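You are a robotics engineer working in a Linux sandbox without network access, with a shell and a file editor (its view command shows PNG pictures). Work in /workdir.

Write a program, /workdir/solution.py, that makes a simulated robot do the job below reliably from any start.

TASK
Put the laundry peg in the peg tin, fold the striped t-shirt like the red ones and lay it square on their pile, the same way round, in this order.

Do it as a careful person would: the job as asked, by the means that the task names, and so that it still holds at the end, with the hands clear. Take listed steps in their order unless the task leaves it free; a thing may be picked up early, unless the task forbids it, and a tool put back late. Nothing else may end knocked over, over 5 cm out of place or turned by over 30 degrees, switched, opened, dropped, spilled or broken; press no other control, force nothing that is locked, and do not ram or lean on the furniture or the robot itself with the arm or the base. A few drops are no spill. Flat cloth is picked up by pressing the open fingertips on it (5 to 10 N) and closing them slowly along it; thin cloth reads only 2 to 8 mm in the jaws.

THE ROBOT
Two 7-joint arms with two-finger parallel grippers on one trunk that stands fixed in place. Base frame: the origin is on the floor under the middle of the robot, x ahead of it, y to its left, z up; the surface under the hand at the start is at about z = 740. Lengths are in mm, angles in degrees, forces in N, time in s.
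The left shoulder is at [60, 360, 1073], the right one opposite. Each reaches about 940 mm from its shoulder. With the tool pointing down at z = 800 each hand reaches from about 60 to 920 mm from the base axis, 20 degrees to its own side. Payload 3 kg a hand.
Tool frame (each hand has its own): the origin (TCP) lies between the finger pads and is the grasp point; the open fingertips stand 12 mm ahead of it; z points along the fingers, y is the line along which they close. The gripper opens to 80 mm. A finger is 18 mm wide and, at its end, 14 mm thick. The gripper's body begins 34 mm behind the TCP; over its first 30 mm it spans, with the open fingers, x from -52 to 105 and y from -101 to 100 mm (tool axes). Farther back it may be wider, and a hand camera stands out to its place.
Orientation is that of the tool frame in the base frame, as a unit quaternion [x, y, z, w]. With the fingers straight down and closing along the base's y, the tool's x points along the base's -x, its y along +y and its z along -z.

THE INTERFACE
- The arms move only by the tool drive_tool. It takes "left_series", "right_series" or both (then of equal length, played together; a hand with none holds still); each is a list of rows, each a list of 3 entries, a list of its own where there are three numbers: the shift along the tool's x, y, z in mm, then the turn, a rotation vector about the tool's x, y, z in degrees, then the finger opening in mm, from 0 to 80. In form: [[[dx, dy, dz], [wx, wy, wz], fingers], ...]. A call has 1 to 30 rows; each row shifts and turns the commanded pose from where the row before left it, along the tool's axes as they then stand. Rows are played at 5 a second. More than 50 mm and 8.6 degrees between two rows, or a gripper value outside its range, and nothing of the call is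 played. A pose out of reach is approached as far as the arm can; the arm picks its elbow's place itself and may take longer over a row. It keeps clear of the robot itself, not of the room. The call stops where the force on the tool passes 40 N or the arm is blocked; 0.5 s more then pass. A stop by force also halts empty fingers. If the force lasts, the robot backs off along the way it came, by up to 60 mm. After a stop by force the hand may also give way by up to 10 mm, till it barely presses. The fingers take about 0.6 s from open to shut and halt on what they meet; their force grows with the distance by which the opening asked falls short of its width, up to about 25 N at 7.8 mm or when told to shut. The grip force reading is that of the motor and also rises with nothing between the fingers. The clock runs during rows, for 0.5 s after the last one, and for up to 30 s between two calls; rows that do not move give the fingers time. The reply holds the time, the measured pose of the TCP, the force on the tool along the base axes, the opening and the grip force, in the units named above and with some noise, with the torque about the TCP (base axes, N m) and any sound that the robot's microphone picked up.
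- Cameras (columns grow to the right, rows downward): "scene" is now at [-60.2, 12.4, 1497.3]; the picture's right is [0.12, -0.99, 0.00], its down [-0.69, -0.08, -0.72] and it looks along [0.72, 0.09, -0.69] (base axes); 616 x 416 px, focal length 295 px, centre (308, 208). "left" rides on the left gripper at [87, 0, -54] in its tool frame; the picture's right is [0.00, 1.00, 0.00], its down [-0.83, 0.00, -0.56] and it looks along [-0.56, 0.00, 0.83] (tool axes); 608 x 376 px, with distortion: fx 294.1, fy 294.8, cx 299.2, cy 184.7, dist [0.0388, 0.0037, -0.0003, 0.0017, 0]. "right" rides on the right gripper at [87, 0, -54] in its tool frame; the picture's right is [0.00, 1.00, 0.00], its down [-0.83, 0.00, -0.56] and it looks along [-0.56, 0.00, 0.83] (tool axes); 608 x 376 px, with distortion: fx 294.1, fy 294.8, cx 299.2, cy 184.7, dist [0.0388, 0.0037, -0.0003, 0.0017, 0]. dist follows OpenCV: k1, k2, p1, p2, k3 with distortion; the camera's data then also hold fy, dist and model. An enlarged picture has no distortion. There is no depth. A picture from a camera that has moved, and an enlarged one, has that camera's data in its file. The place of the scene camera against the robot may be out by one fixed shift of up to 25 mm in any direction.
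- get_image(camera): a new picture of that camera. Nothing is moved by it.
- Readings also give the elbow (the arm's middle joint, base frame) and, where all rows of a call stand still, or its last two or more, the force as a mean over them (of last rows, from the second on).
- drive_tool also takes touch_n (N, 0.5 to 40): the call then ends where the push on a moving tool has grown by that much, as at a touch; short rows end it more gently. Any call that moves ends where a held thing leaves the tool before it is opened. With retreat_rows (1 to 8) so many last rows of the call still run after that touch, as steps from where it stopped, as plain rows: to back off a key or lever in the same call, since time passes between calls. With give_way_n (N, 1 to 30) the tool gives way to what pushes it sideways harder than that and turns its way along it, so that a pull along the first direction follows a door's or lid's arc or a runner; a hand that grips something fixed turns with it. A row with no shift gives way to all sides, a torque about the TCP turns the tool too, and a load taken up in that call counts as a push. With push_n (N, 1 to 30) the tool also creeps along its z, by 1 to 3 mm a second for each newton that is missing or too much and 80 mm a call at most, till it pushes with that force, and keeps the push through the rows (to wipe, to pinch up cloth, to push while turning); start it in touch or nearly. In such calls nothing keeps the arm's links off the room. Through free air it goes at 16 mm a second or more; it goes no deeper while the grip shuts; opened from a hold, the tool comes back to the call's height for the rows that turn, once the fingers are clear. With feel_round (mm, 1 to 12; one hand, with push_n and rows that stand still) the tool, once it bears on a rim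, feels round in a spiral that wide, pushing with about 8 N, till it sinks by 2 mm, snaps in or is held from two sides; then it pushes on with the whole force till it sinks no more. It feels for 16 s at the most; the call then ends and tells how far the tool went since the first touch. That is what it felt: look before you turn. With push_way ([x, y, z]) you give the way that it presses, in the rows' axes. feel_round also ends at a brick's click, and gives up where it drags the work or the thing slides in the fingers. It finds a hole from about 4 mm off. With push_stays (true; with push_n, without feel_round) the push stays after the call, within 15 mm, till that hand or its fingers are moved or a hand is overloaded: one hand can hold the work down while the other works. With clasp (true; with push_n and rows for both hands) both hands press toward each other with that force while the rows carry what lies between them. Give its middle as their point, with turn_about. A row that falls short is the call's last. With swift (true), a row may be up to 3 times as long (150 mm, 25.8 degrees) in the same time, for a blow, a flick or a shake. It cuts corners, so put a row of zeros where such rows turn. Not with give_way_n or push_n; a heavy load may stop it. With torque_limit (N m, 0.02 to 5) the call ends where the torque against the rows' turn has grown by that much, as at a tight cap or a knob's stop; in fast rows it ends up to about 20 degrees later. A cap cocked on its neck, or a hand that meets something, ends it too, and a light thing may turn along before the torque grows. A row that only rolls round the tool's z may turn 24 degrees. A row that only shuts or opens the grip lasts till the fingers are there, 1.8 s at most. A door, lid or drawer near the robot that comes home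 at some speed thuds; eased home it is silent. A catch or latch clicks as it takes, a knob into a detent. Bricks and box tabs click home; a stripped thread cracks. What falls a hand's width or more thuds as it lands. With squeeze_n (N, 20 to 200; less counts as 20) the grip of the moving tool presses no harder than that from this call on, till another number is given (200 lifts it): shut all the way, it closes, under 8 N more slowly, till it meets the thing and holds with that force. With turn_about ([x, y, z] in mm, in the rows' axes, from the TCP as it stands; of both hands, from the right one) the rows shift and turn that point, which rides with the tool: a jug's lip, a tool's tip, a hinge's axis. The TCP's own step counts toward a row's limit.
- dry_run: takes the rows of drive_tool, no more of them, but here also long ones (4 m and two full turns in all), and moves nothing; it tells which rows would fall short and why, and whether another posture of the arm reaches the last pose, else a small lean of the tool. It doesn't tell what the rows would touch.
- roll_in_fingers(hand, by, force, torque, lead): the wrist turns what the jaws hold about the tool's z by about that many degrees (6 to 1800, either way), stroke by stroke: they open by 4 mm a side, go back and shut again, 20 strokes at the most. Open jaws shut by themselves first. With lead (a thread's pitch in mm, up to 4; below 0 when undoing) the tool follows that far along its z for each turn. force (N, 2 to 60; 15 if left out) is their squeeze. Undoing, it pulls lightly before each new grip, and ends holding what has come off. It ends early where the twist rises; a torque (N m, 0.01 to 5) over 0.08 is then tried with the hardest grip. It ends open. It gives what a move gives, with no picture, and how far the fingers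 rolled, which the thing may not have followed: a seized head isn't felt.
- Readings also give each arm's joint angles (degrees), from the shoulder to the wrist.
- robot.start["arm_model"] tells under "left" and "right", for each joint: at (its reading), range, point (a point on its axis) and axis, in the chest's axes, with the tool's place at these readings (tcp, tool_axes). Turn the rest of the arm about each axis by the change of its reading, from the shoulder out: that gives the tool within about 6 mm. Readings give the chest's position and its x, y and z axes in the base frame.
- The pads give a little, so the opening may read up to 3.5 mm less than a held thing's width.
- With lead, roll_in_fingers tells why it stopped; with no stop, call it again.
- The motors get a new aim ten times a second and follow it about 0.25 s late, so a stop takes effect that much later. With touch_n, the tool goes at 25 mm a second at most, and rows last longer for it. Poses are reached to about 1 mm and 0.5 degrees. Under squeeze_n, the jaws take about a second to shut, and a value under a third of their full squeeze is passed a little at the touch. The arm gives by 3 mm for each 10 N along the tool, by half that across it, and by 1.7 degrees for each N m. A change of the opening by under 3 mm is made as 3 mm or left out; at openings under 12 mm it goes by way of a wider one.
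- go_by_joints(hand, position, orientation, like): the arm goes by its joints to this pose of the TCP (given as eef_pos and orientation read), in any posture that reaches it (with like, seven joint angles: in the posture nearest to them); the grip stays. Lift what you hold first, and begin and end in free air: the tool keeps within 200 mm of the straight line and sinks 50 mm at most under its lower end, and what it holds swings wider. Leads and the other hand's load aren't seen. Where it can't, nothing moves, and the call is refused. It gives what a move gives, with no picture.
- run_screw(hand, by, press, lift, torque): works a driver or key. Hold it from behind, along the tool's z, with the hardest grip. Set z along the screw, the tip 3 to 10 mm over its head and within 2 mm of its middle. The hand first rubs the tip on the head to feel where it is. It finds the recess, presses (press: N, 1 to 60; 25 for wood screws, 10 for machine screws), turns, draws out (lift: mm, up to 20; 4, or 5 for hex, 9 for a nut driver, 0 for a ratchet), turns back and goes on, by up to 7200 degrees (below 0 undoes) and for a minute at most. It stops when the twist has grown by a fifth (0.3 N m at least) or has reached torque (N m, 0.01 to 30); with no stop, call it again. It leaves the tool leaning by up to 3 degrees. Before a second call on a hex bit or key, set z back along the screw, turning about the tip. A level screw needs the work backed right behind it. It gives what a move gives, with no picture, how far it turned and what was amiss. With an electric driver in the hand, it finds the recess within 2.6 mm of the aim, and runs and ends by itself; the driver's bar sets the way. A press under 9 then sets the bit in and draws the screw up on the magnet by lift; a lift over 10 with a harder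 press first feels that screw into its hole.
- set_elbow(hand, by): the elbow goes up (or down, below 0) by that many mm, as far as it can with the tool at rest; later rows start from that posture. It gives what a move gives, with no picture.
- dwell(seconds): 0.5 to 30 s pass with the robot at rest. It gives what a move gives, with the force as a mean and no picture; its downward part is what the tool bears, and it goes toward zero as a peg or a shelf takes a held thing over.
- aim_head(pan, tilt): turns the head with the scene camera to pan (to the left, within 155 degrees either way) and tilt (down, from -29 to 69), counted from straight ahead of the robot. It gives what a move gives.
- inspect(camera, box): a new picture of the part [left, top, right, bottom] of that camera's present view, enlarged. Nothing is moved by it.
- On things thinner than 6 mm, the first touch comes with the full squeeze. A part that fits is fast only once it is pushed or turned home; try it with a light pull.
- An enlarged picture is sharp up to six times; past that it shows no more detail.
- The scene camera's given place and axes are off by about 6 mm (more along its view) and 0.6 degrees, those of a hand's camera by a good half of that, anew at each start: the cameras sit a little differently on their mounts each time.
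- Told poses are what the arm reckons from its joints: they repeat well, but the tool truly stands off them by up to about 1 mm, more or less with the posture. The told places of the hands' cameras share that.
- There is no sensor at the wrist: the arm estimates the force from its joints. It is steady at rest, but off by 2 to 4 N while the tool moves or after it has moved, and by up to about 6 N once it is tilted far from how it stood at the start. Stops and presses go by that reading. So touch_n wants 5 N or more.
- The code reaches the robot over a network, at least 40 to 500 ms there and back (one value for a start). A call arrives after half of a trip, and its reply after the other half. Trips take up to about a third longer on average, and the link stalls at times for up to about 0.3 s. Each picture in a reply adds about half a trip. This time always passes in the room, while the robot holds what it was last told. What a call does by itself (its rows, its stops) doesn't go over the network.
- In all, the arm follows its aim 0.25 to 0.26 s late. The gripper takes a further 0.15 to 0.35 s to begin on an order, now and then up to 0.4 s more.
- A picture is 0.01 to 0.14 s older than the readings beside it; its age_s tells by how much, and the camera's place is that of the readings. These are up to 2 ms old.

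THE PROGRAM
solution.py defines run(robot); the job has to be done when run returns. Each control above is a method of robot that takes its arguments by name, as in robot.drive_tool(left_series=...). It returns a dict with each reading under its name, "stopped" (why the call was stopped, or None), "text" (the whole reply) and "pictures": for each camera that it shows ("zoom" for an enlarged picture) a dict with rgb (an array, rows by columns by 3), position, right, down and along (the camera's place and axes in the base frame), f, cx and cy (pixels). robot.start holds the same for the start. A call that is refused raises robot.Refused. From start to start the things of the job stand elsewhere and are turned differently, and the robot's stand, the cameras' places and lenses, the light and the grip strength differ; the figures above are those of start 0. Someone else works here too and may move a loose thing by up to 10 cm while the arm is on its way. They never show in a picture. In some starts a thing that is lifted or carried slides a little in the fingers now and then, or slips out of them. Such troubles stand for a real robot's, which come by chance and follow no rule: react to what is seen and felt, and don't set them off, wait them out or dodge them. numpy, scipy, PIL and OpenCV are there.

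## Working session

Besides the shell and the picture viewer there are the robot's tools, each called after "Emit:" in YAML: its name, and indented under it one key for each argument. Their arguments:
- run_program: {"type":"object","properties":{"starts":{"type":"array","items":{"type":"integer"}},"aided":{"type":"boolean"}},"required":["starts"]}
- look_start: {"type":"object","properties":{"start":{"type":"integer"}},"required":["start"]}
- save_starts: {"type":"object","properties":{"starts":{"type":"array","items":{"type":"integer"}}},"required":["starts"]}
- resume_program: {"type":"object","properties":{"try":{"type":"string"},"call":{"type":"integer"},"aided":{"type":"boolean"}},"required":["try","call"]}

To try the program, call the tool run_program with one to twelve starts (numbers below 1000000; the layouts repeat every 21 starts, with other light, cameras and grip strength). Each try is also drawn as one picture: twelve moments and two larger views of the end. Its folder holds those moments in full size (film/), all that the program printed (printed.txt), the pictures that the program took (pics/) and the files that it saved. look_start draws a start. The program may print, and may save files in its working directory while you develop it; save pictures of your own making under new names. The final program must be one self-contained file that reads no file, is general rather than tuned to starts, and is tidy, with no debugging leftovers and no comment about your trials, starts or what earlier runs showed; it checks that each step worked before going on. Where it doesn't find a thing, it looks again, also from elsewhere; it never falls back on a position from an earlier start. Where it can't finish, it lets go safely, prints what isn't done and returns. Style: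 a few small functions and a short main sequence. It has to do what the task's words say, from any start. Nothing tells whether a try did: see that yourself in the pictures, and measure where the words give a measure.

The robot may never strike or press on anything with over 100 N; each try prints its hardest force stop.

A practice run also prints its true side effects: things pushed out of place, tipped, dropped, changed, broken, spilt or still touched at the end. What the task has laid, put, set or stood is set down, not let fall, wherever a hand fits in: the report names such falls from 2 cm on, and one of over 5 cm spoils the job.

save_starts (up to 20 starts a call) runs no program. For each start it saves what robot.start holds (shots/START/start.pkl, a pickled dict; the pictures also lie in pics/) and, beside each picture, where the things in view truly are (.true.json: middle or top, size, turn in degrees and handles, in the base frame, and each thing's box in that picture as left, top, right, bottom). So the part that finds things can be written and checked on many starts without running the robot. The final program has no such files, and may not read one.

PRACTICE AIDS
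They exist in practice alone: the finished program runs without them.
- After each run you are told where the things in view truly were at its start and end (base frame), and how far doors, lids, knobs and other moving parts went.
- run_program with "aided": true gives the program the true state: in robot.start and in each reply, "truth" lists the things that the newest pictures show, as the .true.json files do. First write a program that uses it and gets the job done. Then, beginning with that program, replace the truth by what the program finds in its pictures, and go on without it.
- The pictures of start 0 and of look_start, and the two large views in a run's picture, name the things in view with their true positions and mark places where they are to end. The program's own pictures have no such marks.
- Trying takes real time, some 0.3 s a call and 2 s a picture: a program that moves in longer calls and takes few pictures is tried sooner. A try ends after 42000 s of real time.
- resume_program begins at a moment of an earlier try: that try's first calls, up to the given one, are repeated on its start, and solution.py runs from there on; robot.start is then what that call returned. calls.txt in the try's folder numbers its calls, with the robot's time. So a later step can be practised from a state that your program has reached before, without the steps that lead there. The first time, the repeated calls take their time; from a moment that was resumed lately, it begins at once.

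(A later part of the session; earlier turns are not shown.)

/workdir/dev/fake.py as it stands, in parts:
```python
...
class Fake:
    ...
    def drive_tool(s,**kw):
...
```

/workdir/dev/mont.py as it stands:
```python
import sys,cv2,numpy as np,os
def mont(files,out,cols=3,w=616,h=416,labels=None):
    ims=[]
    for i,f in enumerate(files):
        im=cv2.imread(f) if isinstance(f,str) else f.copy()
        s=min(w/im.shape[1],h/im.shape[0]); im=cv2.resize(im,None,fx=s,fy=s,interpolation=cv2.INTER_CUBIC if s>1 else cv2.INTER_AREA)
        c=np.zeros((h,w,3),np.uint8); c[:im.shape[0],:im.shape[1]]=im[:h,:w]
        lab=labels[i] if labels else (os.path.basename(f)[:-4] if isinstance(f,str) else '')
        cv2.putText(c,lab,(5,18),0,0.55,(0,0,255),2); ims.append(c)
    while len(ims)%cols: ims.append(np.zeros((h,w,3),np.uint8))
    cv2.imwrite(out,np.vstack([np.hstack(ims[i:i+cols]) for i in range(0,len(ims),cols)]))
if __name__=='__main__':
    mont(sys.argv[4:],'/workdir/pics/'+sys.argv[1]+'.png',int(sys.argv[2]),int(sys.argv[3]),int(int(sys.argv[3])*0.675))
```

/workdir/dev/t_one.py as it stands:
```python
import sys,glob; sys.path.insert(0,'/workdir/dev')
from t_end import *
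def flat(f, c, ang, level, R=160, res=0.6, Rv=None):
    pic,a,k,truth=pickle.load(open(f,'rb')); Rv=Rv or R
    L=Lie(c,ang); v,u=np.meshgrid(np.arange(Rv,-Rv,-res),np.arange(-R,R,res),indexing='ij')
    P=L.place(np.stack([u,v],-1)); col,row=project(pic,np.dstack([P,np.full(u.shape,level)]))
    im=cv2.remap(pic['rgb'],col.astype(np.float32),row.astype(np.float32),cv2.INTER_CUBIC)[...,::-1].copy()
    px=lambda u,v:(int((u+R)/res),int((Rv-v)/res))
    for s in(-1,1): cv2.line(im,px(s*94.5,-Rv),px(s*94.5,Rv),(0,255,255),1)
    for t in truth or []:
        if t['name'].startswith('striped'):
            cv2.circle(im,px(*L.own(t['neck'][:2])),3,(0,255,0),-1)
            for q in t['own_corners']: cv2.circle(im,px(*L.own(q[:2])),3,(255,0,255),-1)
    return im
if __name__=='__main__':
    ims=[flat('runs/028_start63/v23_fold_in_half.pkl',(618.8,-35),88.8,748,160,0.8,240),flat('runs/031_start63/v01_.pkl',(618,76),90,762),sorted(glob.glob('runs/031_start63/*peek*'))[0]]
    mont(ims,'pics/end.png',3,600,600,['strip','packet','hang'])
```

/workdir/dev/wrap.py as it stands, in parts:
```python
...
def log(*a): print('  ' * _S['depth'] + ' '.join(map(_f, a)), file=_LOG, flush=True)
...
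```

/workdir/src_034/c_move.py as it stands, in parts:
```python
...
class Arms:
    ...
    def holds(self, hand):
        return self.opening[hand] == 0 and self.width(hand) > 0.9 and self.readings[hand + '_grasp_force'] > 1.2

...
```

```bash
cd /workdir; cat > dev/t_weak.py <<'E'
import sys,glob,re,numpy as np,collections
# for each hold: series of (w,g) from pinch to release
rows=[]
for d in sorted(glob.glob('runs/028_start*')+glob.glob('runs/034_start*')):
    L=[l.strip() for l in open(d+'/log.txt')]
    gmax=max(int(g) for g in re.findall(r' g(\d+)',' '.join(L)))
    cur={}; where=''
    for l in L:
        m=re.match(r'> (take_far_corner|regrip|pinch_far_side|pinch_corner|pinch_right_end)',l)
        if m: where=m[1]
        if not l.startswith('#'): continue
        for h,x,y,z,F,w,g in re.findall(r'([LR])\[(-?\d+),(-?\d+),(\d+)\] F\[([^]]*)\] w([\d.]+) g(\d+)',l):
            w=float(w);g=int(g)
            if 'push_n' in l and w<15:
                cur[h]=[d[5:],where,h,gmax,[]]; rows.append(cur[h])
            if h in cur:
                if w>16: del cur[h]
                else: cur[h][4].append((w,g,'T' if 'touch_n' in l else ''))
import pickle; pickle.dump(rows,open('/tmp/holds.pkl','wb'))
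for r in rows:
    if r[0].endswith(('99','85','88')): print(*r[:4],' '.join(f'{w}/{g}{t}' for w,g,t in r[4]))
E
python3 dev/t_weak.py
```

```text
034_start85 pinch_corner R 25 4.3/24 3.8/23 3.8/24 3.8/24 3.8/24T 3.8/24
034_start85 take_far_corner L 25 3.6/5 3.4/4 3.4/4T 3.4/4 3.4/4 3.4/4T 3.3/4 3.4/4
034_start85 regrip R 25 4.3/5 4.0/5 4.0/5T 4.0/5 4.0/4
034_start85 pinch_far_side L 25 3.1/10 3.1/10 3.4/10T 3.1/9 3.1/10
034_start85 pinch_far_side R 25 0.0/18
034_start85 pinch_far_side R 25 3.8/24 3.8/24 3.8/24T 3.4/24 3.4/24
034_start85 pinch_far_side L 25 2.9/24 2.9/24 2.9/24T 2.7/24 2.7/24
034_start85 pinch_far_side R 25 2.5/24 2.5/24 2.5/24T 2.5/24 2.5/24
034_start85 pinch_far_side L 25 2.4/24 2.5/24
034_start85 pinch_far_side R 25 2.2/24 2.2/24
034_start85 pinch_corner R 25 7.5/2 2.4/21 2.4/21 2.4/22 2.4/21T 2.4/21
034_start85 take_far_corner L 25 5.0/5 4.3/4 4.2/4T 4.0/3 4.3/4 0.0/19T
034_start85 regrip R 25 3.8/24 3.4/25 3.4/24T 3.3/24 3.1/24 3.1/24 3.1/24T 3.1/24 3.1/24 3.3/24T 3.0/24 3.0/24
034_start85 take_far_corner L 25 3.0/24 3.0/24 3.0/24T 3.0/24
034_start85 regrip L 25 2.2/24 2.1/25 2.1/24T 2.1/24 2.1/24
034_start85 pinch_far_side L 25 3.8/10 3.6/10 3.6/9T 3.4/9 3.4/9
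034_start85 pinch_far_side R 25 3.6/24 3.6/24 3.6/24T 3.4/24 3.4/24
034_start85 pinch_far_side L 25 1.3/24 1.3/24 1.5/24T 1.3/24 1.3/24
034_start85 pinch_far_side R 25 2.4/24 2.2/24 2.2/24T 2.2/24 2.2/24
034_start85 pinch_far_side L 25 2.9/24 2.9/24 2.9/24T 2.9/24 2.9/24
034_start85 pinch_far_side R 25 2.2/23 2.1/24 2.1/25T 2.1/24 2.1/24
034_start85 pinch_far_side L 25 2.7/8 2.7/8 2.7/8T 2.7/8 2.7/8
034_start85 pinch_far_side R 25 2.2/24 2.2/24 2.2/24T 2.2/24 2.2/24
034_start85 pinch_far_side L 25 3.4/24 3.4/24
034_start85 pinch_far_side R 25 2.2/24 1.9/24
034_start85 pinch_corner L 25 0.0/20
034_start85 pinch_corner L 25 0.0/19
034_start85 pinch_corner L 25 0.0/18
034_start85 pinch_corner L 25 0.0/16
034_start85 pinch_corner L 25 0.0/19
034_start85 pinch_corner L 25 0.0/18
034_start85 pinch_corner L 25 0.0/18
034_start85 pinch_corner L 25 2.7/24 2.4/24 2.2/24 2.2/23 2.2/24T 2.2/24
034_start85 take_far_corner R 25 5.0/4 4.3/3 4.3/3T 4.2/3 4.2/3 0.0/19T
034_start85 regrip L 25 3.1/24 3.0/24 3.0/24T 3.0/24 3.0/24 3.0/24 3.0/24T 3.0/24
034_start85 take_far_corner R 25 4.6/3 3.1/24 3.1/24T 3.1/24 3.1/24 3.1/24T 3.1/24 3.1/24 3.1/24 3.1/24T 3.1/24 3.1/24 3.1/24T 3.1/24
034_start85 regrip L 25 4.0/4 3.9/4 0.0/19T
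034_start85 take_far_corner L 25 2.5/24 2.5/24 2.5/24T 2.5/24
034_start85 regrip L 25 2.9/24 2.9/24 2.9/24T 2.9/24 2.9/24 2.9/24T 2.9/24 2.9/24 2.9/24 2.9/24T 2.9/24
034_start85 regrip R 25 4.5/3 4.2/2 0.0/18T
034_start85 take_far_corner R 25 3.6/24 3.4/24 3.4/24T 3.4/24
034_start85 regrip L 25 0.0/19
034_start88 pinch_corner R 42 3.0/41 2.5/42 2.5/41 2.5/41 2.5/41T 2.5/41
034_start88 take_far_corner L 42 3.9/5 2.5/41 2.5/41T 2.5/41 2.5/41 2.5/41T 2.3/41 2.3/41
034_start88 regrip R 42 3.9/6 3.9/5 3.9/5T 3.9/4 3.9/4
034_start88 pinch_far_side L 42 3.9/12 3.7/12 3.7/10T 3.2/10 3.2/9
034_start88 pinch_far_side R 42 2.5/41 2.5/41 2.5/41T 2.5/41 2.3/41
034_start88 pinch_far_side L 42 0.0/4
034_start88 pinch_far_side R 42 2.8/41 2.8/42 2.8/41T 2.5/41 2.5/41
034_start88 pinch_far_side L 42 2.3/9 2.3/8 2.3/9T 2.3/9 2.3/8
034_start88 pinch_far_side L 42 3.0/17 3.0/17
034_start88 pinch_far_side R 42 2.3/41 2.3/41
034_start88 pinch_right_end L 42 2.1/42 2.1/41
034_start88 pinch_right_end R 42 2.5/41 2.5/40
034_start88 pinch_right_end L 42 2.8/41 2.3/41 2.3/41
034_start88 pinch_right_end R 42 5.5/41 5.1/40 5.1/41
034_start99 pinch_corner R 22 0.0/16
034_start99 pinch_corner R 22 4.7/21 4.3/21 4.3/21 4.3/21 4.3/22T 4.3/21
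034_start99 take_far_corner L 22 4.3/14 4.3/13 4.3/13T 4.3/13 4.3/13 4.3/13T 3.8/21 3.8/21
034_start99 regrip R 22 4.7/5 4.1/4 4.0/3T 3.8/4 3.6/3
034_start99 pinch_far_side L 22 12.8/0 3.8/5 3.8/6T 3.4/6 3.4/6
034_start99 pinch_far_side R 22 2.5/21 2.5/20 2.5/21T 2.5/21 2.5/20
034_start99 pinch_far_side L 22 9.5/1 2.7/21 2.7/21T 2.2/21 2.2/21
034_start99 pinch_far_side R 22 2.7/21 2.7/21 2.7/21T 2.5/20 2.5/21
034_start99 pinch_far_side L 22 2.2/8 2.2/8
034_start99 pinch_far_side R 22 3.2/21 3.2/22
034_start99 pinch_corner R 22 4.0/21 3.8/21 3.8/21 3.8/21 3.8/21T 3.8/21
034_start99 take_far_corner L 22 3.2/10 3.1/9 2.9/9T 2.9/9 2.9/9 2.9/8T 2.7/8 2.5/8 2.5/8 2.5/8T 2.5/8
034_start99 regrip R 22 4.7/4 4.3/2 0.0/16T
034_start99 take_far_corner R 22 4.9/5 4.7/5 4.5/3T 4.5/4 4.5/3 4.3/3T 4.3/3 4.1/4 4.1/3 0.0/17T
034_start99 regrip L 22 4.3/4 4.1/4 0.0/17T
034_start99 take_far_corner L 22 5.0/6 5.0/6 4.7/5T 4.7/5 4.7/4 4.7/5 4.7/6T 4.5/4 4.5/5 4.5/4 4.5/4T 4.5/4 4.5/5 4.5/5 4.3/5T 4.3/4 4.3/4 4.3/4 4.3/5T
034_start99 take_far_corner R 22 4.1/4 4.0/3 0.0/17T
034_start99 take_far_corner R 22 4.3/3 4.1/2 0.0/17T
034_start99 take_far_corner R 22 4.3/4 4.1/3 0.0/16T
034_start99 take_far_corner R 22 3.4/21 3.2/21 3.2/21T 3.2/21 3.2/22 3.2/21 3.2/21T 3.2/21 3.2/22
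034_start99 take_far_corner L 22 5.4/3 3.2/21 3.2/21T 3.2/21
034_start99 regrip L 22 4.3/4 4.1/4
```

```bash
cd /workdir; for d in runs/034_start*; do echo $d $(grep "push_n" $d/log.txt | grep -E "w[345]\.[0-9] g[2-6] " | head -2 | sed -e 's/ q\[[^]]*\]//g' | cut -c1-120); done; python3 - <<'E'
import pickle,collections
rows=pickle.load(open('/tmp/holds.pkl','rb'))
C=collections.Counter()
for d,where,h,gmax,S in rows:
    if S[0][0]<0.9 or len(S)<2: continue
    w,g,_=S[0]; w1,g1,_=S[1]
    k=lambda g:'weak' if g<0.27*gmax else 'mid' if g<0.8*gmax else 'full'
    C[where,k(g),k(g1),'slip' if S[-1][0]<1.0 or S[-1][1]==0 else 'ok']+=1
for k in sorted(C): print(k,C[k])
E
```

```text
runs/034_start100 #198 t425.7 r11044 push_n R[593,-154,755] F[1,0,8] w3.8 g5
runs/034_start101 #99 t160.6 r1924 push_n R[692,71,760] F[0,0,6] w3.1 g5 #105 t180.3 r3006 push_n L[652,54,756] F[1,0,7] w5.3 g5
runs/034_start85 #50 t82.2 r1000 push_n L[621,-22,757] F[2,-1,7] w3.6 g5 #59 t106.8 r1711 push_n R[600,-26,754] F[1,0,7] w4.3 g5
runs/034_start86 #70 t128.9 r3200 push_n R[631,-50,755] F[0,1,7] w4.1 g6 #134 t272.5 r7863 push_n R[629,-183,754] F[0,2,7] w3.7 g6
runs/034_start88 #58 t83.6 r962 push_n L[661,49,756] F[1,-1,7] w3.9 g5 #67 t105.3 r1606 push_n R[598,14,754] F[0,-1,8] w3.9 g6
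runs/034_start89 #59 t94.8 r1697 push_n R[667,-50,755] F[0,-1,7] w4.7 g4 #177 t376.6 r9195 push_n L[643,-59,755] F[1,0,7] w3.6 g6
runs/034_start90 #85 t181.0 r4338 push_n L[655,-56,755] F[1,1,7] w4.8 g4 #177 t421.4 r9902 push_n L[643,-17,754] F[0,1,7] w5.1 g3
runs/034_start91 #76 t164.6 r3587 push_n L[632,74,755] F[-1,-2,7] w4.8 g4 #95 t223.3 r5616 push_n R[621,-171,755] F[0,0,7] w4.8 g4
runs/034_start92 #44 t70.4 r552 push_n R[696,-67,763] F[0,-2,7] w5.8 g4 #50 t89.2 r1222 push_n L[610,-129,756] F[-1,1,7] w5.1 g6
runs/034_start96 #50 t82.0 r1064 push_n L[629,-66,755] F[1,0,7] w4.6 g4 #148 t317.0 r8346 push_n L[652,-32,754] F[0,0,7] w4.6 g5
runs/034_start97 #95 t193.8 r4224 push_n R[627,-145,755] F[-1,-2,7] w4.2 g5 #105 t223.2 r4955 push_n L[664,122,755] F[0,1,8] w4.2 g4
runs/034_start99 #62 t100.5 r1841 push_n R[606,-5,755] F[0,-3,8] w4.7 g5 #124 t242.3 r6004 push_n R[602,36,754] F[0,-2,7] w4.7 g4
('pinch_corner', 'full', 'full', 'ok') 31
('pinch_corner', 'full', 'mid', 'ok') 1
('pinch_corner', 'mid', 'mid', 'ok') 5
('pinch_corner', 'mid', 'weak', 'slip') 1
('pinch_corner', 'weak', 'full', 'ok') 4
('pinch_corner', 'weak', 'weak', 'ok') 1
('pinch_corner', 'weak', 'weak', 'slip') 2
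('pinch_far_side', 'full', 'full', 'ok') 159
('pinch_far_side', 'mid', 'full', 'ok') 11
('pinch_far_side', 'mid', 'mid', 'ok') 36
('pinch_far_side', 'mid', 'mid', 'slip') 1
('pinch_far_side', 'mid', 'weak', 'ok') 2
('pinch_far_side', 'weak', 'full', 'ok') 2
('pinch_far_side', 'weak', 'mid', 'ok') 12
('pinch_far_side', 'weak', 'weak', 'ok') 13
('pinch_right_end', 'full', 'full', 'ok') 62
('pinch_right_end', 'mid', 'mid', 'ok') 2
('pinch_right_end', 'weak', 'full', 'ok') 1
('regrip', 'full', 'full', 'ok') 42
('regrip', 'full', 'full', 'slip') 1
('regrip', 'mid', 'mid', 'ok') 3
('regrip', 'mid', 'weak', 'ok') 1
('regrip', 'weak', 'full', 'ok') 12
('regrip', 'weak', 'mid', 'slip') 1
('regrip', 'weak', 'weak', 'ok') 22
('regrip', 'weak', 'weak', 'slip') 6
('take_far_corner', 'full', 'full', 'ok') 37
('take_far_corner', 'full', 'full', 'slip') 1
('take_far_corner', 'mid', 'full', 'ok') 1
('take_far_corner', 'mid', 'mid', 'ok') 6
('take_far_corner', 'mid', 'weak', 'ok') 4
('take_far_corner', 'weak', 'full', 'ok') 8
('take_far_corner', 'weak', 'weak', 'ok') 20
('take_far_corner', 'weak', 'weak', 'slip') 11
```

```bash
cd /workdir; sed -n 44,56p runs/034_start85/calls.txt | cut -c1-200; cp solution.py /tmp/solution_034dev.py; cat > solution.py <<'E'
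def run(robot):
    def show(tag, r):
        print(tag, r['time_s'], r['left_eef_pos'], r['left_contact_force'], 'w', r['left_width'], 'g', r['left_grasp_force'], r.get('stopped'))
    still = lambda w, n=1: [[[0, 0, 0], [0, 0, 0], w]] * n
    show('start', robot.start)
    print(robot.start.get('text'))
    show('again', robot.drive_tool(left_series=still(0, 3)))
    show('sq60', robot.drive_tool(left_series=still(0, 3), squeeze_n=60))
    show('sq20', robot.drive_tool(left_series=still(0, 3), squeeze_n=20))
    show('sq200', robot.drive_tool(left_series=still(0, 3), squeeze_n=200))
    show('push', robot.drive_tool(left_series=still(0, 5), push_n=14))
    show('up3', robot.drive_tool(left_series=[[[0, 0, -3], [0, 0, 0], 0]] * 2))
    show('open', robot.drive_tool(left_series=still(30)))
    show('repinch', robot.drive_tool(left_series=still(30, 4) + still(0), push_n=7))
    show('dwell', robot.dwell(seconds=0.5))
    show('up', robot.drive_tool(left_series=[[[0, 0, -15], [0, 0, 0], 0]] * 2))
E
```

```text
44 63.6 s drive_tool
45 66.3 s drive_tool
46 71.0 s drive_tool
47 73.0 s drive_tool
48 73.2 s get_image
49 75.4 s drive_tool
50 82.2 s drive_tool
51 85.9 s drive_tool
52 89.1 s drive_tool
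53 89.4 s inspect
54 93.4 s drive_tool
55 95.2 s drive_tool
56 97.7 s drive_tool
```

Emit:
resume_program:
  try: "034_start85"
  call: 50

```text
start 85: the program ran to its end; ended at 101 s after 10 calls; force stops 0; side effects: yd tee is still touched; picture: runs/036_start85/film.png
truly, at the start (base frame, mm): laundry peg middle [690.0, -282.0, 748.0], turned -3.0 degrees; tin top [740.0, 250.0, 744.0], turned 0.0 degrees; striped t-shirt middle [721.0, -49.0, 762.0], its own corners (two of the hem, then the upper outer ends) [[670.0, -72.0, 743.0], [725.0, -44.0, 742.0], [752.0, -112.0, 741.0], [679.0, 67.0, 742.0]], the middle of its top edge [767.0, -15.0, 742.0], 22% lying open; peg tin middle [740.0, 250.0, 757.0], turned 0.0 degrees; folded red t-shirt middle [835.0, -435.0, 771.0], turned -78.0 degrees; folded red t-shirt middle [835.0, -425.0, 750.0], turned -80.0 degrees
truly, at the end (base frame, mm): laundry peg middle [740.0, 257.0, 750.0], turned 10.0 degrees; tin top [740.0, 250.0, 744.0], turned 0.0 degrees; striped t-shirt middle [640.0, -204.0, 776.0], its own corners (two of the hem, then the upper outer ends) [[674.0, -343.0, 742.0], [644.0, -91.0, 742.0], [620.0, -23.0, 768.0], [649.0, -313.0, 872.0]], the middle of its top edge [645.0, -148.0, 742.0], 26% lying open; folded red t-shirt middle [835.0, -435.0, 771.0], turned -78.0 degrees; folded red t-shirt middle [835.0, -425.0, 750.0], turned -80.0 degrees; peg tin middle [740.0, 250.0, 757.0], turned 0.0 degrees
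start 82.2 [621.1, -22.0, 757.0] [1.6, -0.7, 6.8] w 3.6 g 4.9 None
time_s: 82.2
left_eef_pos: [621.1, -22.0, 757.0]
left_orientation: [0.707, 0.707, -0.001, 0.004]
left_contact_force: [1.6, -0.7, 6.8]
left_mean force: [1.09, -0.27, 6.05]
left_moment: [-0.09, -0.18, 0.1]
left_width: 3.6
left_grasp_force: 4.9
left_joint angles: [11.0, 53.1, 26.2, 92.8, -32.0, 41.2, -37.4]
left_elbow: [345.0, 266.9, 1203.2]
right_eef_pos: [656.7, -321.2, 885.3]
right_orientation: [-0.706, 0.708, 0.001, -0.001]
right_contact_force: [-0.9, 0.8, -1.5]
right_mean force: [-0.88, 0.79, -1.51]
right_moment: [-0.1, -0.15, -0.03]
right_width: 3.8
right_grasp_force: 24.0
right_joint angles: [1.1, 22.9, 2.7, 116.8, -1.6, 40.3, -85.1]
right_elbow: [259.0, -352.1, 1331.9]
left joints allow a turn about the tool's z of: [180.0, -200.0]
chest position: [-0.1, -0.2, 1073.1]
chest axes: [[1.0, 0.0, 0.0001], [0.0, 1.0, 0.0], [-0.0001, 0.0, 1.0]]
head pan, tilt: [0.0, 44.0]
again 83.5 [621.1, -22.0, 757.0] [1.7, -0.5, 6.9] w 3.6 g 4.1 None
sq60 84.8 [621.1, -22.0, 757.0] [1.7, -0.5, 6.7] w 3.6 g 4.6 None
sq20 86.0 [620.9, -21.8, 756.9] [2.1, -0.3, 7.4] w 2.9 g 24.2 None
sq200 87.3 [620.9, -21.8, 756.9] [2.2, -0.3, 7.4] w 2.9 g 23.7 None
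push 89.0 [621.1, -22.0, 756.5] [-0.1, 1.4, 14.4] w 2.9 g 23.9 None
up3 90.1 [620.8, -21.7, 757.2] [1.3, -2.5, 5.6] w 2.9 g 23.8 None
open 92.2 [620.7, -21.7, 758.2] [-0.4, -1.7, 2.6] w 29.8 g 0.2 None
repinch 98.7 [622.1, -22.4, 757.1] [1.4, -0.3, 7.0] w 3.4 g 8.3 None
dwell 99.8 [622.1, -22.4, 757.1] [1.4, -0.5, 7.0] w 3.4 g 7.5 None
up 100.9 [620.5, -21.2, 782.5] [1.2, -0.5, 0.7] w 3.3 g 7.6 None
```

```bash
cd /workdir; cat > solution.py <<'E'
def run(robot):
    def show(tag, r):
        print(tag, r['time_s'], r['left_eef_pos'], r['left_contact_force'], 'w', r['left_width'], 'g', r['left_grasp_force'], r.get('stopped'))
    still = lambda w, n=1: [[[0, 0, 0], [0, 0, 0], w]] * n
    show('sq20', robot.drive_tool(left_series=still(0, 1), squeeze_n=20))
    show('up200', robot.drive_tool(left_series=[[[0, 0, -3], [0, 0, 0], 0]], squeeze_n=200))
    for k in range(2):
        show('open', robot.drive_tool(left_series=still(30), squeeze_n=200))
        show('repinch', robot.drive_tool(left_series=still(30, 4) + still(0), push_n=7, squeeze_n=200))
        show('sq20', robot.drive_tool(left_series=still(0, 1), squeeze_n=20))
        show('up200', robot.drive_tool(left_series=[[[0, 0, -3], [0, 0, 0], 0]], squeeze_n=200))
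    show('open', robot.drive_tool(left_series=still(30)))
    show('repinch', robot.drive_tool(left_series=still(30, 4) + still(0), push_n=7))
    show('up20', robot.drive_tool(left_series=[[[0, 0, -30], [0, 0, 0], 0]] * 2, squeeze_n=20))
    show('up200', robot.drive_tool(left_series=[[[0, 0, -30], [0, 0, 0], 0]] * 2, squeeze_n=200))
E
```

```text
(no output)
```

Emit:
resume_program:
  try: "034_start85"
  call: 50

```text
start 85: the program ran to its end; ended at 101 s after 14 calls; force stops 0; side effects: yd tee is still touched; picture: runs/037_start85/film.png
truly, at the start (base frame, mm): laundry peg middle [690.0, -282.0, 748.0], turned -3.0 degrees; tin top [740.0, 250.0, 744.0], turned 0.0 degrees; striped t-shirt middle [721.0, -49.0, 762.0], its own corners (two of the hem, then the upper outer ends) [[670.0, -72.0, 743.0], [725.0, -44.0, 742.0], [752.0, -112.0, 741.0], [679.0, 67.0, 742.0]], the middle of its top edge [767.0, -15.0, 742.0], 22% lying open; peg tin middle [740.0, 250.0, 757.0], turned 0.0 degrees; folded red t-shirt middle [835.0, -435.0, 771.0], turned -78.0 degrees; folded red t-shirt middle [835.0, -425.0, 750.0], turned -80.0 degrees
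truly, at the end (base frame, mm): laundry peg middle [740.0, 257.0, 750.0], turned 10.0 degrees; tin top [740.0, 250.0, 744.0], turned 0.0 degrees; striped t-shirt middle [640.0, -204.0, 786.0], its own corners (two of the hem, then the upper outer ends) [[675.0, -343.0, 742.0], [644.0, -83.0, 742.0], [619.0, -24.0, 861.0], [649.0, -313.0, 872.0]], the middle of its top edge [645.0, -149.0, 742.0], 24% lying open; folded red t-shirt middle [835.0, -435.0, 771.0], turned -78.0 degrees; folded red t-shirt middle [835.0, -425.0, 750.0], turned -80.0 degrees; peg tin middle [740.0, 250.0, 757.0], turned 0.0 degrees
sq20 83.6 [620.9, -21.8, 756.9] [2.0, -0.7, 6.5] w 2.9 g 24.3 None
up200 84.5 [620.8, -22.0, 757.3] [1.8, -1.0, 4.0] w 2.9 g 24.2 None
open 85.7 [619.9, -22.0, 757.0] [-0.9, -0.6, 3.8] w 29.5 g 0.0 None
repinch 88.0 [620.9, -21.8, 756.8] [0.9, -0.1, 9.3] w 2.9 g 24.1 None
sq20 88.9 [620.9, -21.8, 756.8] [0.9, -0.2, 9.2] w 2.9 g 23.4 None
up200 89.8 [620.0, -21.9, 757.5] [0.3, -0.4, 4.2] w 2.9 g 24.3 None
open 91.2 [619.8, -21.6, 757.5] [-1.2, -1.4, 5.1] w 29.8 g 0.1 None
repinch 93.4 [620.8, -21.9, 756.9] [0.7, -1.4, 6.8] w 2.9 g 24.1 None
sq20 94.3 [620.9, -21.9, 756.8] [0.4, -1.2, 7.2] w 2.9 g 24.1 None
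up200 95.2 [619.9, -21.3, 757.6] [1.6, -0.9, 2.9] w 2.9 g 24.0 None
open 96.5 [619.6, -21.7, 757.4] [0.6, -0.9, 3.7] w 29.8 g 0.1 None
repinch 98.5 [621.2, -21.5, 756.9] [2.4, -1.0, 7.0] w 3.0 g 24.1 None
up20 99.6 [618.9, -21.0, 814.3] [1.0, -1.3, -0.8] w 3.0 g 24.0 None
up200 100.7 [619.4, -20.5, 874.9] [-0.5, -1.2, -0.4] w 3.0 g 24.4 None
```

```bash
cd /workdir; for n in 89 90 96; do echo == $n; grep -E "lay_across Lie|near_crease|lies_true|flatness|find_edge|find_box|neck_offset|> pinch_far|> fold_in" runs/034_start$n/log.txt | cut -c1-150 | head -60; done
```

```text
== 89
< find_box ([780.0, 185.0],140.00,80.00,0.00)
< find_box ([776.3, -552.6],241.26,201.11,8.62)
< find_edge 517.50
< find_edge 566.10
    < find_box ([790.1, 199.3],124.42,82.35,-1.06)
    < find_box ([777.1, 199.8],96.00,81.00,0.00)
    < find_box ([803.8, 199.8],133.50,90.00,0.00)
    < find_box ([779.3, -539.3],221.94,179.85,9.46)
  < lay_across Lie([636.2, -300.2],90.0)
  < flatness 0.83
  < near_crease (Lie([607.8, -316.1],77.9),41.07)
  > pinch_far_side . . [..] {h:Lie([606.0, -309.5],87.6),s:Lie([640.6, -330.3],95.9)} False
  < lay_across Lie([636.2, -300.2],90.0)
  < flatness 0.97
  < near_crease (Lie([638.4, -276.2],90.5),1.53)
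  > pinch_far_side . . [..] {h:Lie([621.8, -279.1],91.0),s:Lie([564.5, -233.7],76.5)} False
  < lay_across Lie([636.2, -300.2],90.0)
  < flatness 0.99
  < near_crease (Lie([638.7, -278.0],90.6),4.01)
  < neck_offset -8
  < lies_true False
  > pinch_far_side . . [..] {h:Lie([599.6, -272.6],81.5),s:Lie([546.7, -253.1],75.6)} False
  < lay_across Lie([636.2, -300.2],90.0)
  < flatness 0.83
  < near_crease (Lie([636.7, -268.2],89.9),2.10)
  > pinch_far_side . . [..] {h:Lie([614.0, -270.5],92.9),s:Lie([574.6, -256.7],83.1)} False
  < lay_across Lie([636.2, -300.2],90.0)
  < flatness 0.77
  < near_crease (Lie([635.3, -282.2],89.9),3.15)
  < neck_offset -8
  < lies_true False
  > pinch_far_side . . [..] {h:Lie([599.8, -272.3],90.0),s:Lie([535.5, -255.6],75.4)} False
  < lay_across Lie([636.2, -300.2],90.0)
  < flatness 0.57
  < near_crease (Lie([636.7, -268.2],90.2),2.46)
  > pinch_far_side . . [..] {h:Lie([588.1, -259.0],93.1),s:Lie([456.6, -196.4],71.3)} False
  < lay_across Lie([636.2, -300.2],90.0)
  < flatness 0.78
  < near_crease (Lie([639.7, -295.9],90.9),1.87)
  < neck_offset -16
  < lies_true False
  > pinch_far_side . . [..] {h:Lie([607.9, -285.6],88.3),s:Lie([520.6, -259.2],74.2)} False
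  < lay_across Lie([636.2, -300.2],90.0)
  < flatness 0.67
  < near_crease (Lie([634.6, -272.9],89.5),2.89)
  > pinch_far_side . . [..] {h:Lie([591.8, -271.4],99.0),s:Lie([485.8, -255.9],81.4)} False
  < lay_across Lie([636.2, -300.2],90.0)
  < flatness 0.26
  < near_crease (Lie([634.0, -286.6],89.7),9.04)
  > pinch_far_side . . [..] {h:Lie([622.7, -266.9],96.0),s:Lie([497.4, -255.6],82.9)} False
  < lay_across Lie([636.2, -300.2],90.0)
  < flatness 0.25
  < lay_across Lie([636.2, -300.2],90.0)
  < flatness 0.54
  < near_crease (Lie([643.4, -288.7],89.6),8.45)
  > pinch_far_side . . [..] {h:Lie([572.3, -231.0],71.3),s:Lie([611.2, -288.7],85.2)} False
  < lay_across Lie([636.2, -300.2],90.0)
  < flatness 0.71
  < near_crease (Lie([638.1, -295.9],90.3),2.18)
  < neck_offset -16
== 90
< find_box ([775.0, 387.5],145.00,90.00,0.00)
< find_box ([730.6, -365.1],248.60,184.33,-14.04)
< find_edge 515.00
< find_edge 567.60
    < find_box ([799.5, 404.8],138.00,91.50,0.00)
    < find_box ([788.0, 403.0],126.00,82.50,0.00)
    < find_box ([772.8, 402.7],97.50,82.50,0.00)
    < find_box ([798.7, 402.7],138.00,93.00,0.00)
    < find_box ([747.4, -356.3],217.08,176.95,-14.62)
      < find_box ([748.9, -455.1],216.25,176.44,9.66)
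  < lay_across Lie([652.0, -256.0],90.0)
  < flatness 0.31
  < near_crease (Lie([644.5, -256.1],86.5),5.57)
  > pinch_far_side . . [..] {h:Lie([630.1, -264.3],109.0),s:Lie([591.1, -248.3],74.5)} False
  < lay_across Lie([652.0, -256.0],90.0)
  < flatness 0.57
  < near_crease (Lie([633.3, -248.8],85.8),7.27)
  > pinch_far_side . . [..] {h:Lie([624.2, -236.8],96.0),s:Lie([514.5, -201.7],71.9)} False
  < lay_across Lie([652.0, -256.0],90.0)
  < flatness 0.63
  < near_crease (Lie([641.3, -239.3],87.5),5.22)
  < neck_offset -20
  < lies_true False
  > pinch_far_side . . [..] {h:Lie([612.3, -222.8],83.8),s:Lie([562.7, -238.4],79.2)} False
  < lay_across Lie([652.0, -256.0],90.0)
  < flatness 0.73
  < near_crease (Lie([635.9, -246.6],85.7),7.95)
  > pinch_far_side . . [..] {h:Lie([629.4, -240.7],88.8),s:Lie([549.5, -220.5],75.9)} False
  < lay_across Lie([652.0, -256.0],90.0)
  < flatness 0.67
  < near_crease (Lie([649.0, -234.4],89.7),2.03)
  < neck_offset -8
  < lies_true True
  > pinch_far_side . . [..] {h:Lie([642.5, -237.8],97.1),s:Lie([525.0, -186.5],71.1)} True
> fold_in_half . .
    < find_box ([749.0, -455.0],216.00,175.77,9.66)
== 96
< find_box ([755.0, 148.8],145.00,82.50,0.00)
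< find_box ([828.5, -616.2],250.32,206.56,6.20)
< find_edge 485.00
< find_edge 521.60
    < find_box ([735.2, 150.0],121.50,79.50,0.00)
    < find_box ([745.5, 149.2],130.50,88.50,0.00)
    < find_box ([821.7, -603.4],221.61,178.87,9.46)
  < lay_across Lie([613.8, -350.8],90.0)
  < flatness 0.85
  < near_crease (Lie([591.7, -344.1],78.2),37.17)
  > pinch_far_side . . [..] {h:Lie([550.3, -333.0],83.6),s:Lie([516.1, -333.9],78.2)} False
  < lay_across Lie([613.8, -350.8],90.0)
  < flatness 0.79
  < near_crease (Lie([611.2, -316.5],90.4),3.17)
  > pinch_far_side . . [..] {h:Lie([597.5, -309.6],92.4),s:Lie([529.1, -281.1],74.5)} False
  < lay_across Lie([613.8, -350.8],90.0)
  < flatness 0.84
  < near_crease (Lie([601.8, -348.2],90.9),2.12)
  < neck_offset -16
  < lies_true True
  > pinch_far_side . . [..] {h:Lie([610.1, -344.6],100.7),s:Lie([517.2, -300.9],78.1)} True
> fold_in_half . .
    < find_box ([821.3, -603.2],221.75,179.50,8.65)
  < lay_across Lie([613.8, -350.8],90.0)
  < flatness 0.95
  < near_crease (Lie([616.6, -337.4],89.5),16.04)
  > pinch_far_side . . [..] {h:Lie([593.8, -333.9],85.4),s:Lie([562.3, -326.9],79.6)} False
  < lay_across Lie([613.8, -350.8],90.0)
  < flatness 0.71
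  < near_crease (Lie([603.5, -340.2],90.9),3.63)
  > pinch_far_side . . [..] {h:Lie([599.7, -324.1],86.1),s:Lie([503.2, -291.2],74.5)} False
  < lay_across Lie([613.8, -350.8],90.0)
  < flatness 0.69
  < near_crease (Lie([600.6, -341.2],89.0),2.90)
  < neck_offset 0
  < lies_true True
  > pinch_far_side . . [..] {h:Lie([603.3, -329.3],89.5),s:Lie([532.6, -319.9],77.5)} True
```

```bash
cd /workdir; cat dev/t_true.py; python3 dev/t_true.py 'runs/034_start*' | cut -c1-200
```

```text
import sys,glob,re; sys.path.insert(0,'/workdir/dev')
from t_one import *
from t_seq import top
from mont import mont
ims,labs=[],[]
for d in sorted(glob.glob(sys.argv[1])):
    L=open(d+'/log.txt').read().split('\n'); guess=v=None; front=exact=None
    for i,l in enumerate(L):
        s=l.strip()
        if s.startswith('> lay_across'): exact=s.endswith('True'); front='front True' in s
        if s.startswith('< lay_across'):
            m=re.search(r'Lie\(\[([-\d.]+), ([-\d.]+)\],([-\d.]+)\)',s); guess=Lie((float(m[1]),float(m[2])),float(m[3]))
        if s.startswith('view') and 'fold_sides' in s and exact and front and guess.angle>0:
            f=d+'/'+s.split()[1]+'.pkl'; pic,a,k,truth=pickle.load(open(f,'rb')); view=View(pic,*a,**k); mask=view.shirt(); P=view.points(mask)
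            lies={p:corner_lie(P,guess,p) for p in CORNERS}; flat=flatness(view,mask,lies); lie,cr=near_crease(P,guess)
            hem,sl=(lie.own(lies[p].place(c))-c for p,c in CORNERS.items())
            t=[x for x in truth or [] if x['name'].startswith('striped')]
            nk=lie.own(t[0]['neck'][:2]).round() if t else None
            ok=lies_true(P,lie,lies)
            print(d[5:],s.split()[1][:3],'flat %.2f crooked %.0f'%(flat,cr),'hem',hem.round(),'sleeve',(sl+[9,10]).round(),'neck',neck_offset(lie.own(P)),nk,ok)
            if not ok and flat>0.6: c=(np.array(a[0])+a[1])/2; ims.append(top(f,745,(c[0]+25,c[1]),(210,270),1.0)); labs.append(d[5:]+s.split()[1][:3])
if ims: mont(ims[:12],'/workdir/pics/m.png',4,500,400,labs)
034_start100 v29 flat 1.00 crooked 4 hem [-2.  5.] sleeve [ 9. -0.] neck -8 [ -2. 428.] True
034_start85 v22 flat 0.79 crooked 3 hem [3. 8.] sleeve [ 11. -32.] neck 8 [  8. 412.] True
034_start85 v38 flat 0.95 crooked 19 hem [6. 8.] sleeve [ 23. -17.] neck 12 [ 15. 414.] True
034_start85 v42 flat 0.98 crooked 4 hem [-3. 21.] sleeve [10.  1.] neck 4 [  7. 422.] True
034_start86 v39 flat 0.78 crooked 3 hem [-4. 10.] sleeve [  6. -31.] neck 8 [ 17. 414.] True
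034_start86 v58 flat 0.81 crooked 4 hem [-26.  -3.] sleeve [ -8. -44.] neck 16 [ 22. 411.] True
034_start88 v23 flat 1.00 crooked 2 hem [-6. -6.] sleeve [ 0. -4.] neck 0 [ 11. 421.] True
034_start89 v22 flat 0.99 crooked 4 hem [-41. -20.] sleeve [ -7. -39.] neck -8 [ -2. 406.] False
034_start89 v26 flat 0.77 crooked 3 hem [-35.  10.] sleeve [-17. -36.] neck -8 [ -1. 411.] False
034_start89 v30 flat 0.78 crooked 2 hem [-32.   3.] sleeve [-27. -36.] neck -16 [ -9. 413.] False
034_start89 v34 flat 0.26 crooked 9 hem [-12.  37.] sleeve [-91.   9.] neck 36 [-51. 426.] False
034_start89 v48 flat 0.71 crooked 2 hem [-22.  -1.] sleeve [-18. -38.] neck -16 [ -6. 418.] True
034_start89 v73 flat 1.00 crooked 5 hem [-48.  -9.] sleeve [-27.  -2.] neck -28 [-25. 419.] False
034_start90 v28 flat 0.63 crooked 5 hem [-30.   5.] sleeve [-26. -31.] neck -20 [-10. 398.] False
034_start90 v32 flat 0.67 crooked 2 hem [-8. 17.] sleeve [-24. -39.] neck -8 [ -5. 415.] True
034_start91 v28 flat 0.74 crooked 14 hem [ 9. 21.] sleeve [ -1. -36.] neck 0 [  9. 420.] True
034_start92 v28 flat 0.78 crooked 8 hem [-24.   0.] sleeve [-14.  -7.] neck -24 [-22. 416.] False
034_start92 v32 flat 0.64 crooked 2 hem [-10.  -5.] sleeve [-15. -43.] neck -4 [  4. 411.] True
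034_start96 v23 flat 0.84 crooked 2 hem [ 6. 31.] sleeve [-9. -4.] neck -16 [ -3. 427.] True
034_start96 v50 flat 0.69 crooked 3 hem [ 2. 13.] sleeve [  1. -26.] neck 0 [  6. 413.] True
034_start97 v44 flat 0.64 crooked 2 hem [0. 9.] sleeve [-23. -11.] neck -16 [ -5. 426.] True
034_start99 v22 flat 0.89 crooked 4 hem [-13.   9.] sleeve [ -3. -20.] neck -4 [ 12. 415.] True
```

```bash
cd /workdir; cat dev/t_one.py | head -30; python3 - <<'E'
import re,glob,numpy as np
for d in sorted(glob.glob('runs/034_start*')):
    L=open(d+'/log.txt').read().split('\n'); out=[]
    for i,l in enumerate(L):
        if '> pinch_far_side' in l and l.endswith('False'):
            m=re.findall(r'Lie\(\[([-\d.]+), ([-\d.]+)\],([-\d.]+)\)',l); P={}
            for s in L[i+1:i+8]:
                if '>' in s[:8]: break
                if 'push_n' in s: P.update({h:np.array([int(x),int(y)]) for h,x,y in re.findall(r'([LR])\[(-?\d+),(-?\d+),',s)})
            if len(P)<2: continue
            r=[]
            for h,(x,y,a) in zip('RL',m):
                a=np.radians(float(a)); r.append(int((P[h]-[float(x),float(y)])@[np.sin(a),-np.cos(a)]))
            out.append(tuple(r))
    print(d[5:],out)
E
```

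```text
import sys,glob; sys.path.insert(0,'/workdir/dev')
from t_end import *
def flat(f, c, ang, level, R=160, res=0.6, Rv=None):
    pic,a,k,truth=pickle.load(open(f,'rb')); Rv=Rv or R
    L=Lie(c,ang); v,u=np.meshgrid(np.arange(Rv,-Rv,-res),np.arange(-R,R,res),indexing='ij')
    P=L.place(np.stack([u,v],-1)); col,row=project(pic,np.dstack([P,np.full(u.shape,level)]))
    im=cv2.remap(pic['rgb'],col.astype(np.float32),row.astype(np.float32),cv2.INTER_CUBIC)[...,::-1].copy()
    px=lambda u,v:(int((u+R)/res),int((Rv-v)/res))
    for s in(-1,1): cv2.line(im,px(s*94.5,-Rv),px(s*94.5,Rv),(0,255,255),1)
    for t in truth or []:
        if t['name'].startswith('striped'):
            cv2.circle(im,px(*L.own(t['neck'][:2])),3,(0,255,0),-1)
            for q in t['own_corners']: cv2.circle(im,px(*L.own(q[:2])),3,(255,0,255),-1)
    return im
if __name__=='__main__':
    ims=[flat('runs/028_start63/v23_fold_in_half.pkl',(618.8,-35),88.8,748,160,0.8,240),flat('runs/031_start63/v01_.pkl',(618,76),90,762),sorted(glob.glob('runs/031_start63/*peek*'))[0]]
    mont(ims,'pics/end.png',3,600,600,['strip','packet','hang'])
034_start100 [(139, 165), (137, 177), (136, 177), (136, 176), (135, 177)]
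034_start101 []
034_start85 [(127, 175), (137, 175), (138, 155), (139, 175), (140, 166), (139, 175)]
034_start86 [(137, 155), (138, 175), (138, 177)]
034_start88 [(138, 177), (138, 166)]
034_start89 [(137, 175), (138, 177), (139, 175), (137, 175), (138, 177), (137, 175), (137, 177), (137, 174), (138, 176), (138, 174), (139, 160), (137, 177)]
034_start90 [(137, 125), (137, 177), (138, 176), (135, 178)]
034_start91 [(137, 176)]
034_start92 [(138, 132), (138, 176), (140, 175)]
034_start96 [(138, 176), (139, 178), (139, 165), (139, 177)]
034_start97 [(138, 177), (138, 176), (137, 177), (137, 177), (139, 177), (137, 176)]
034_start99 [(135, 175), (138, 177)]
```

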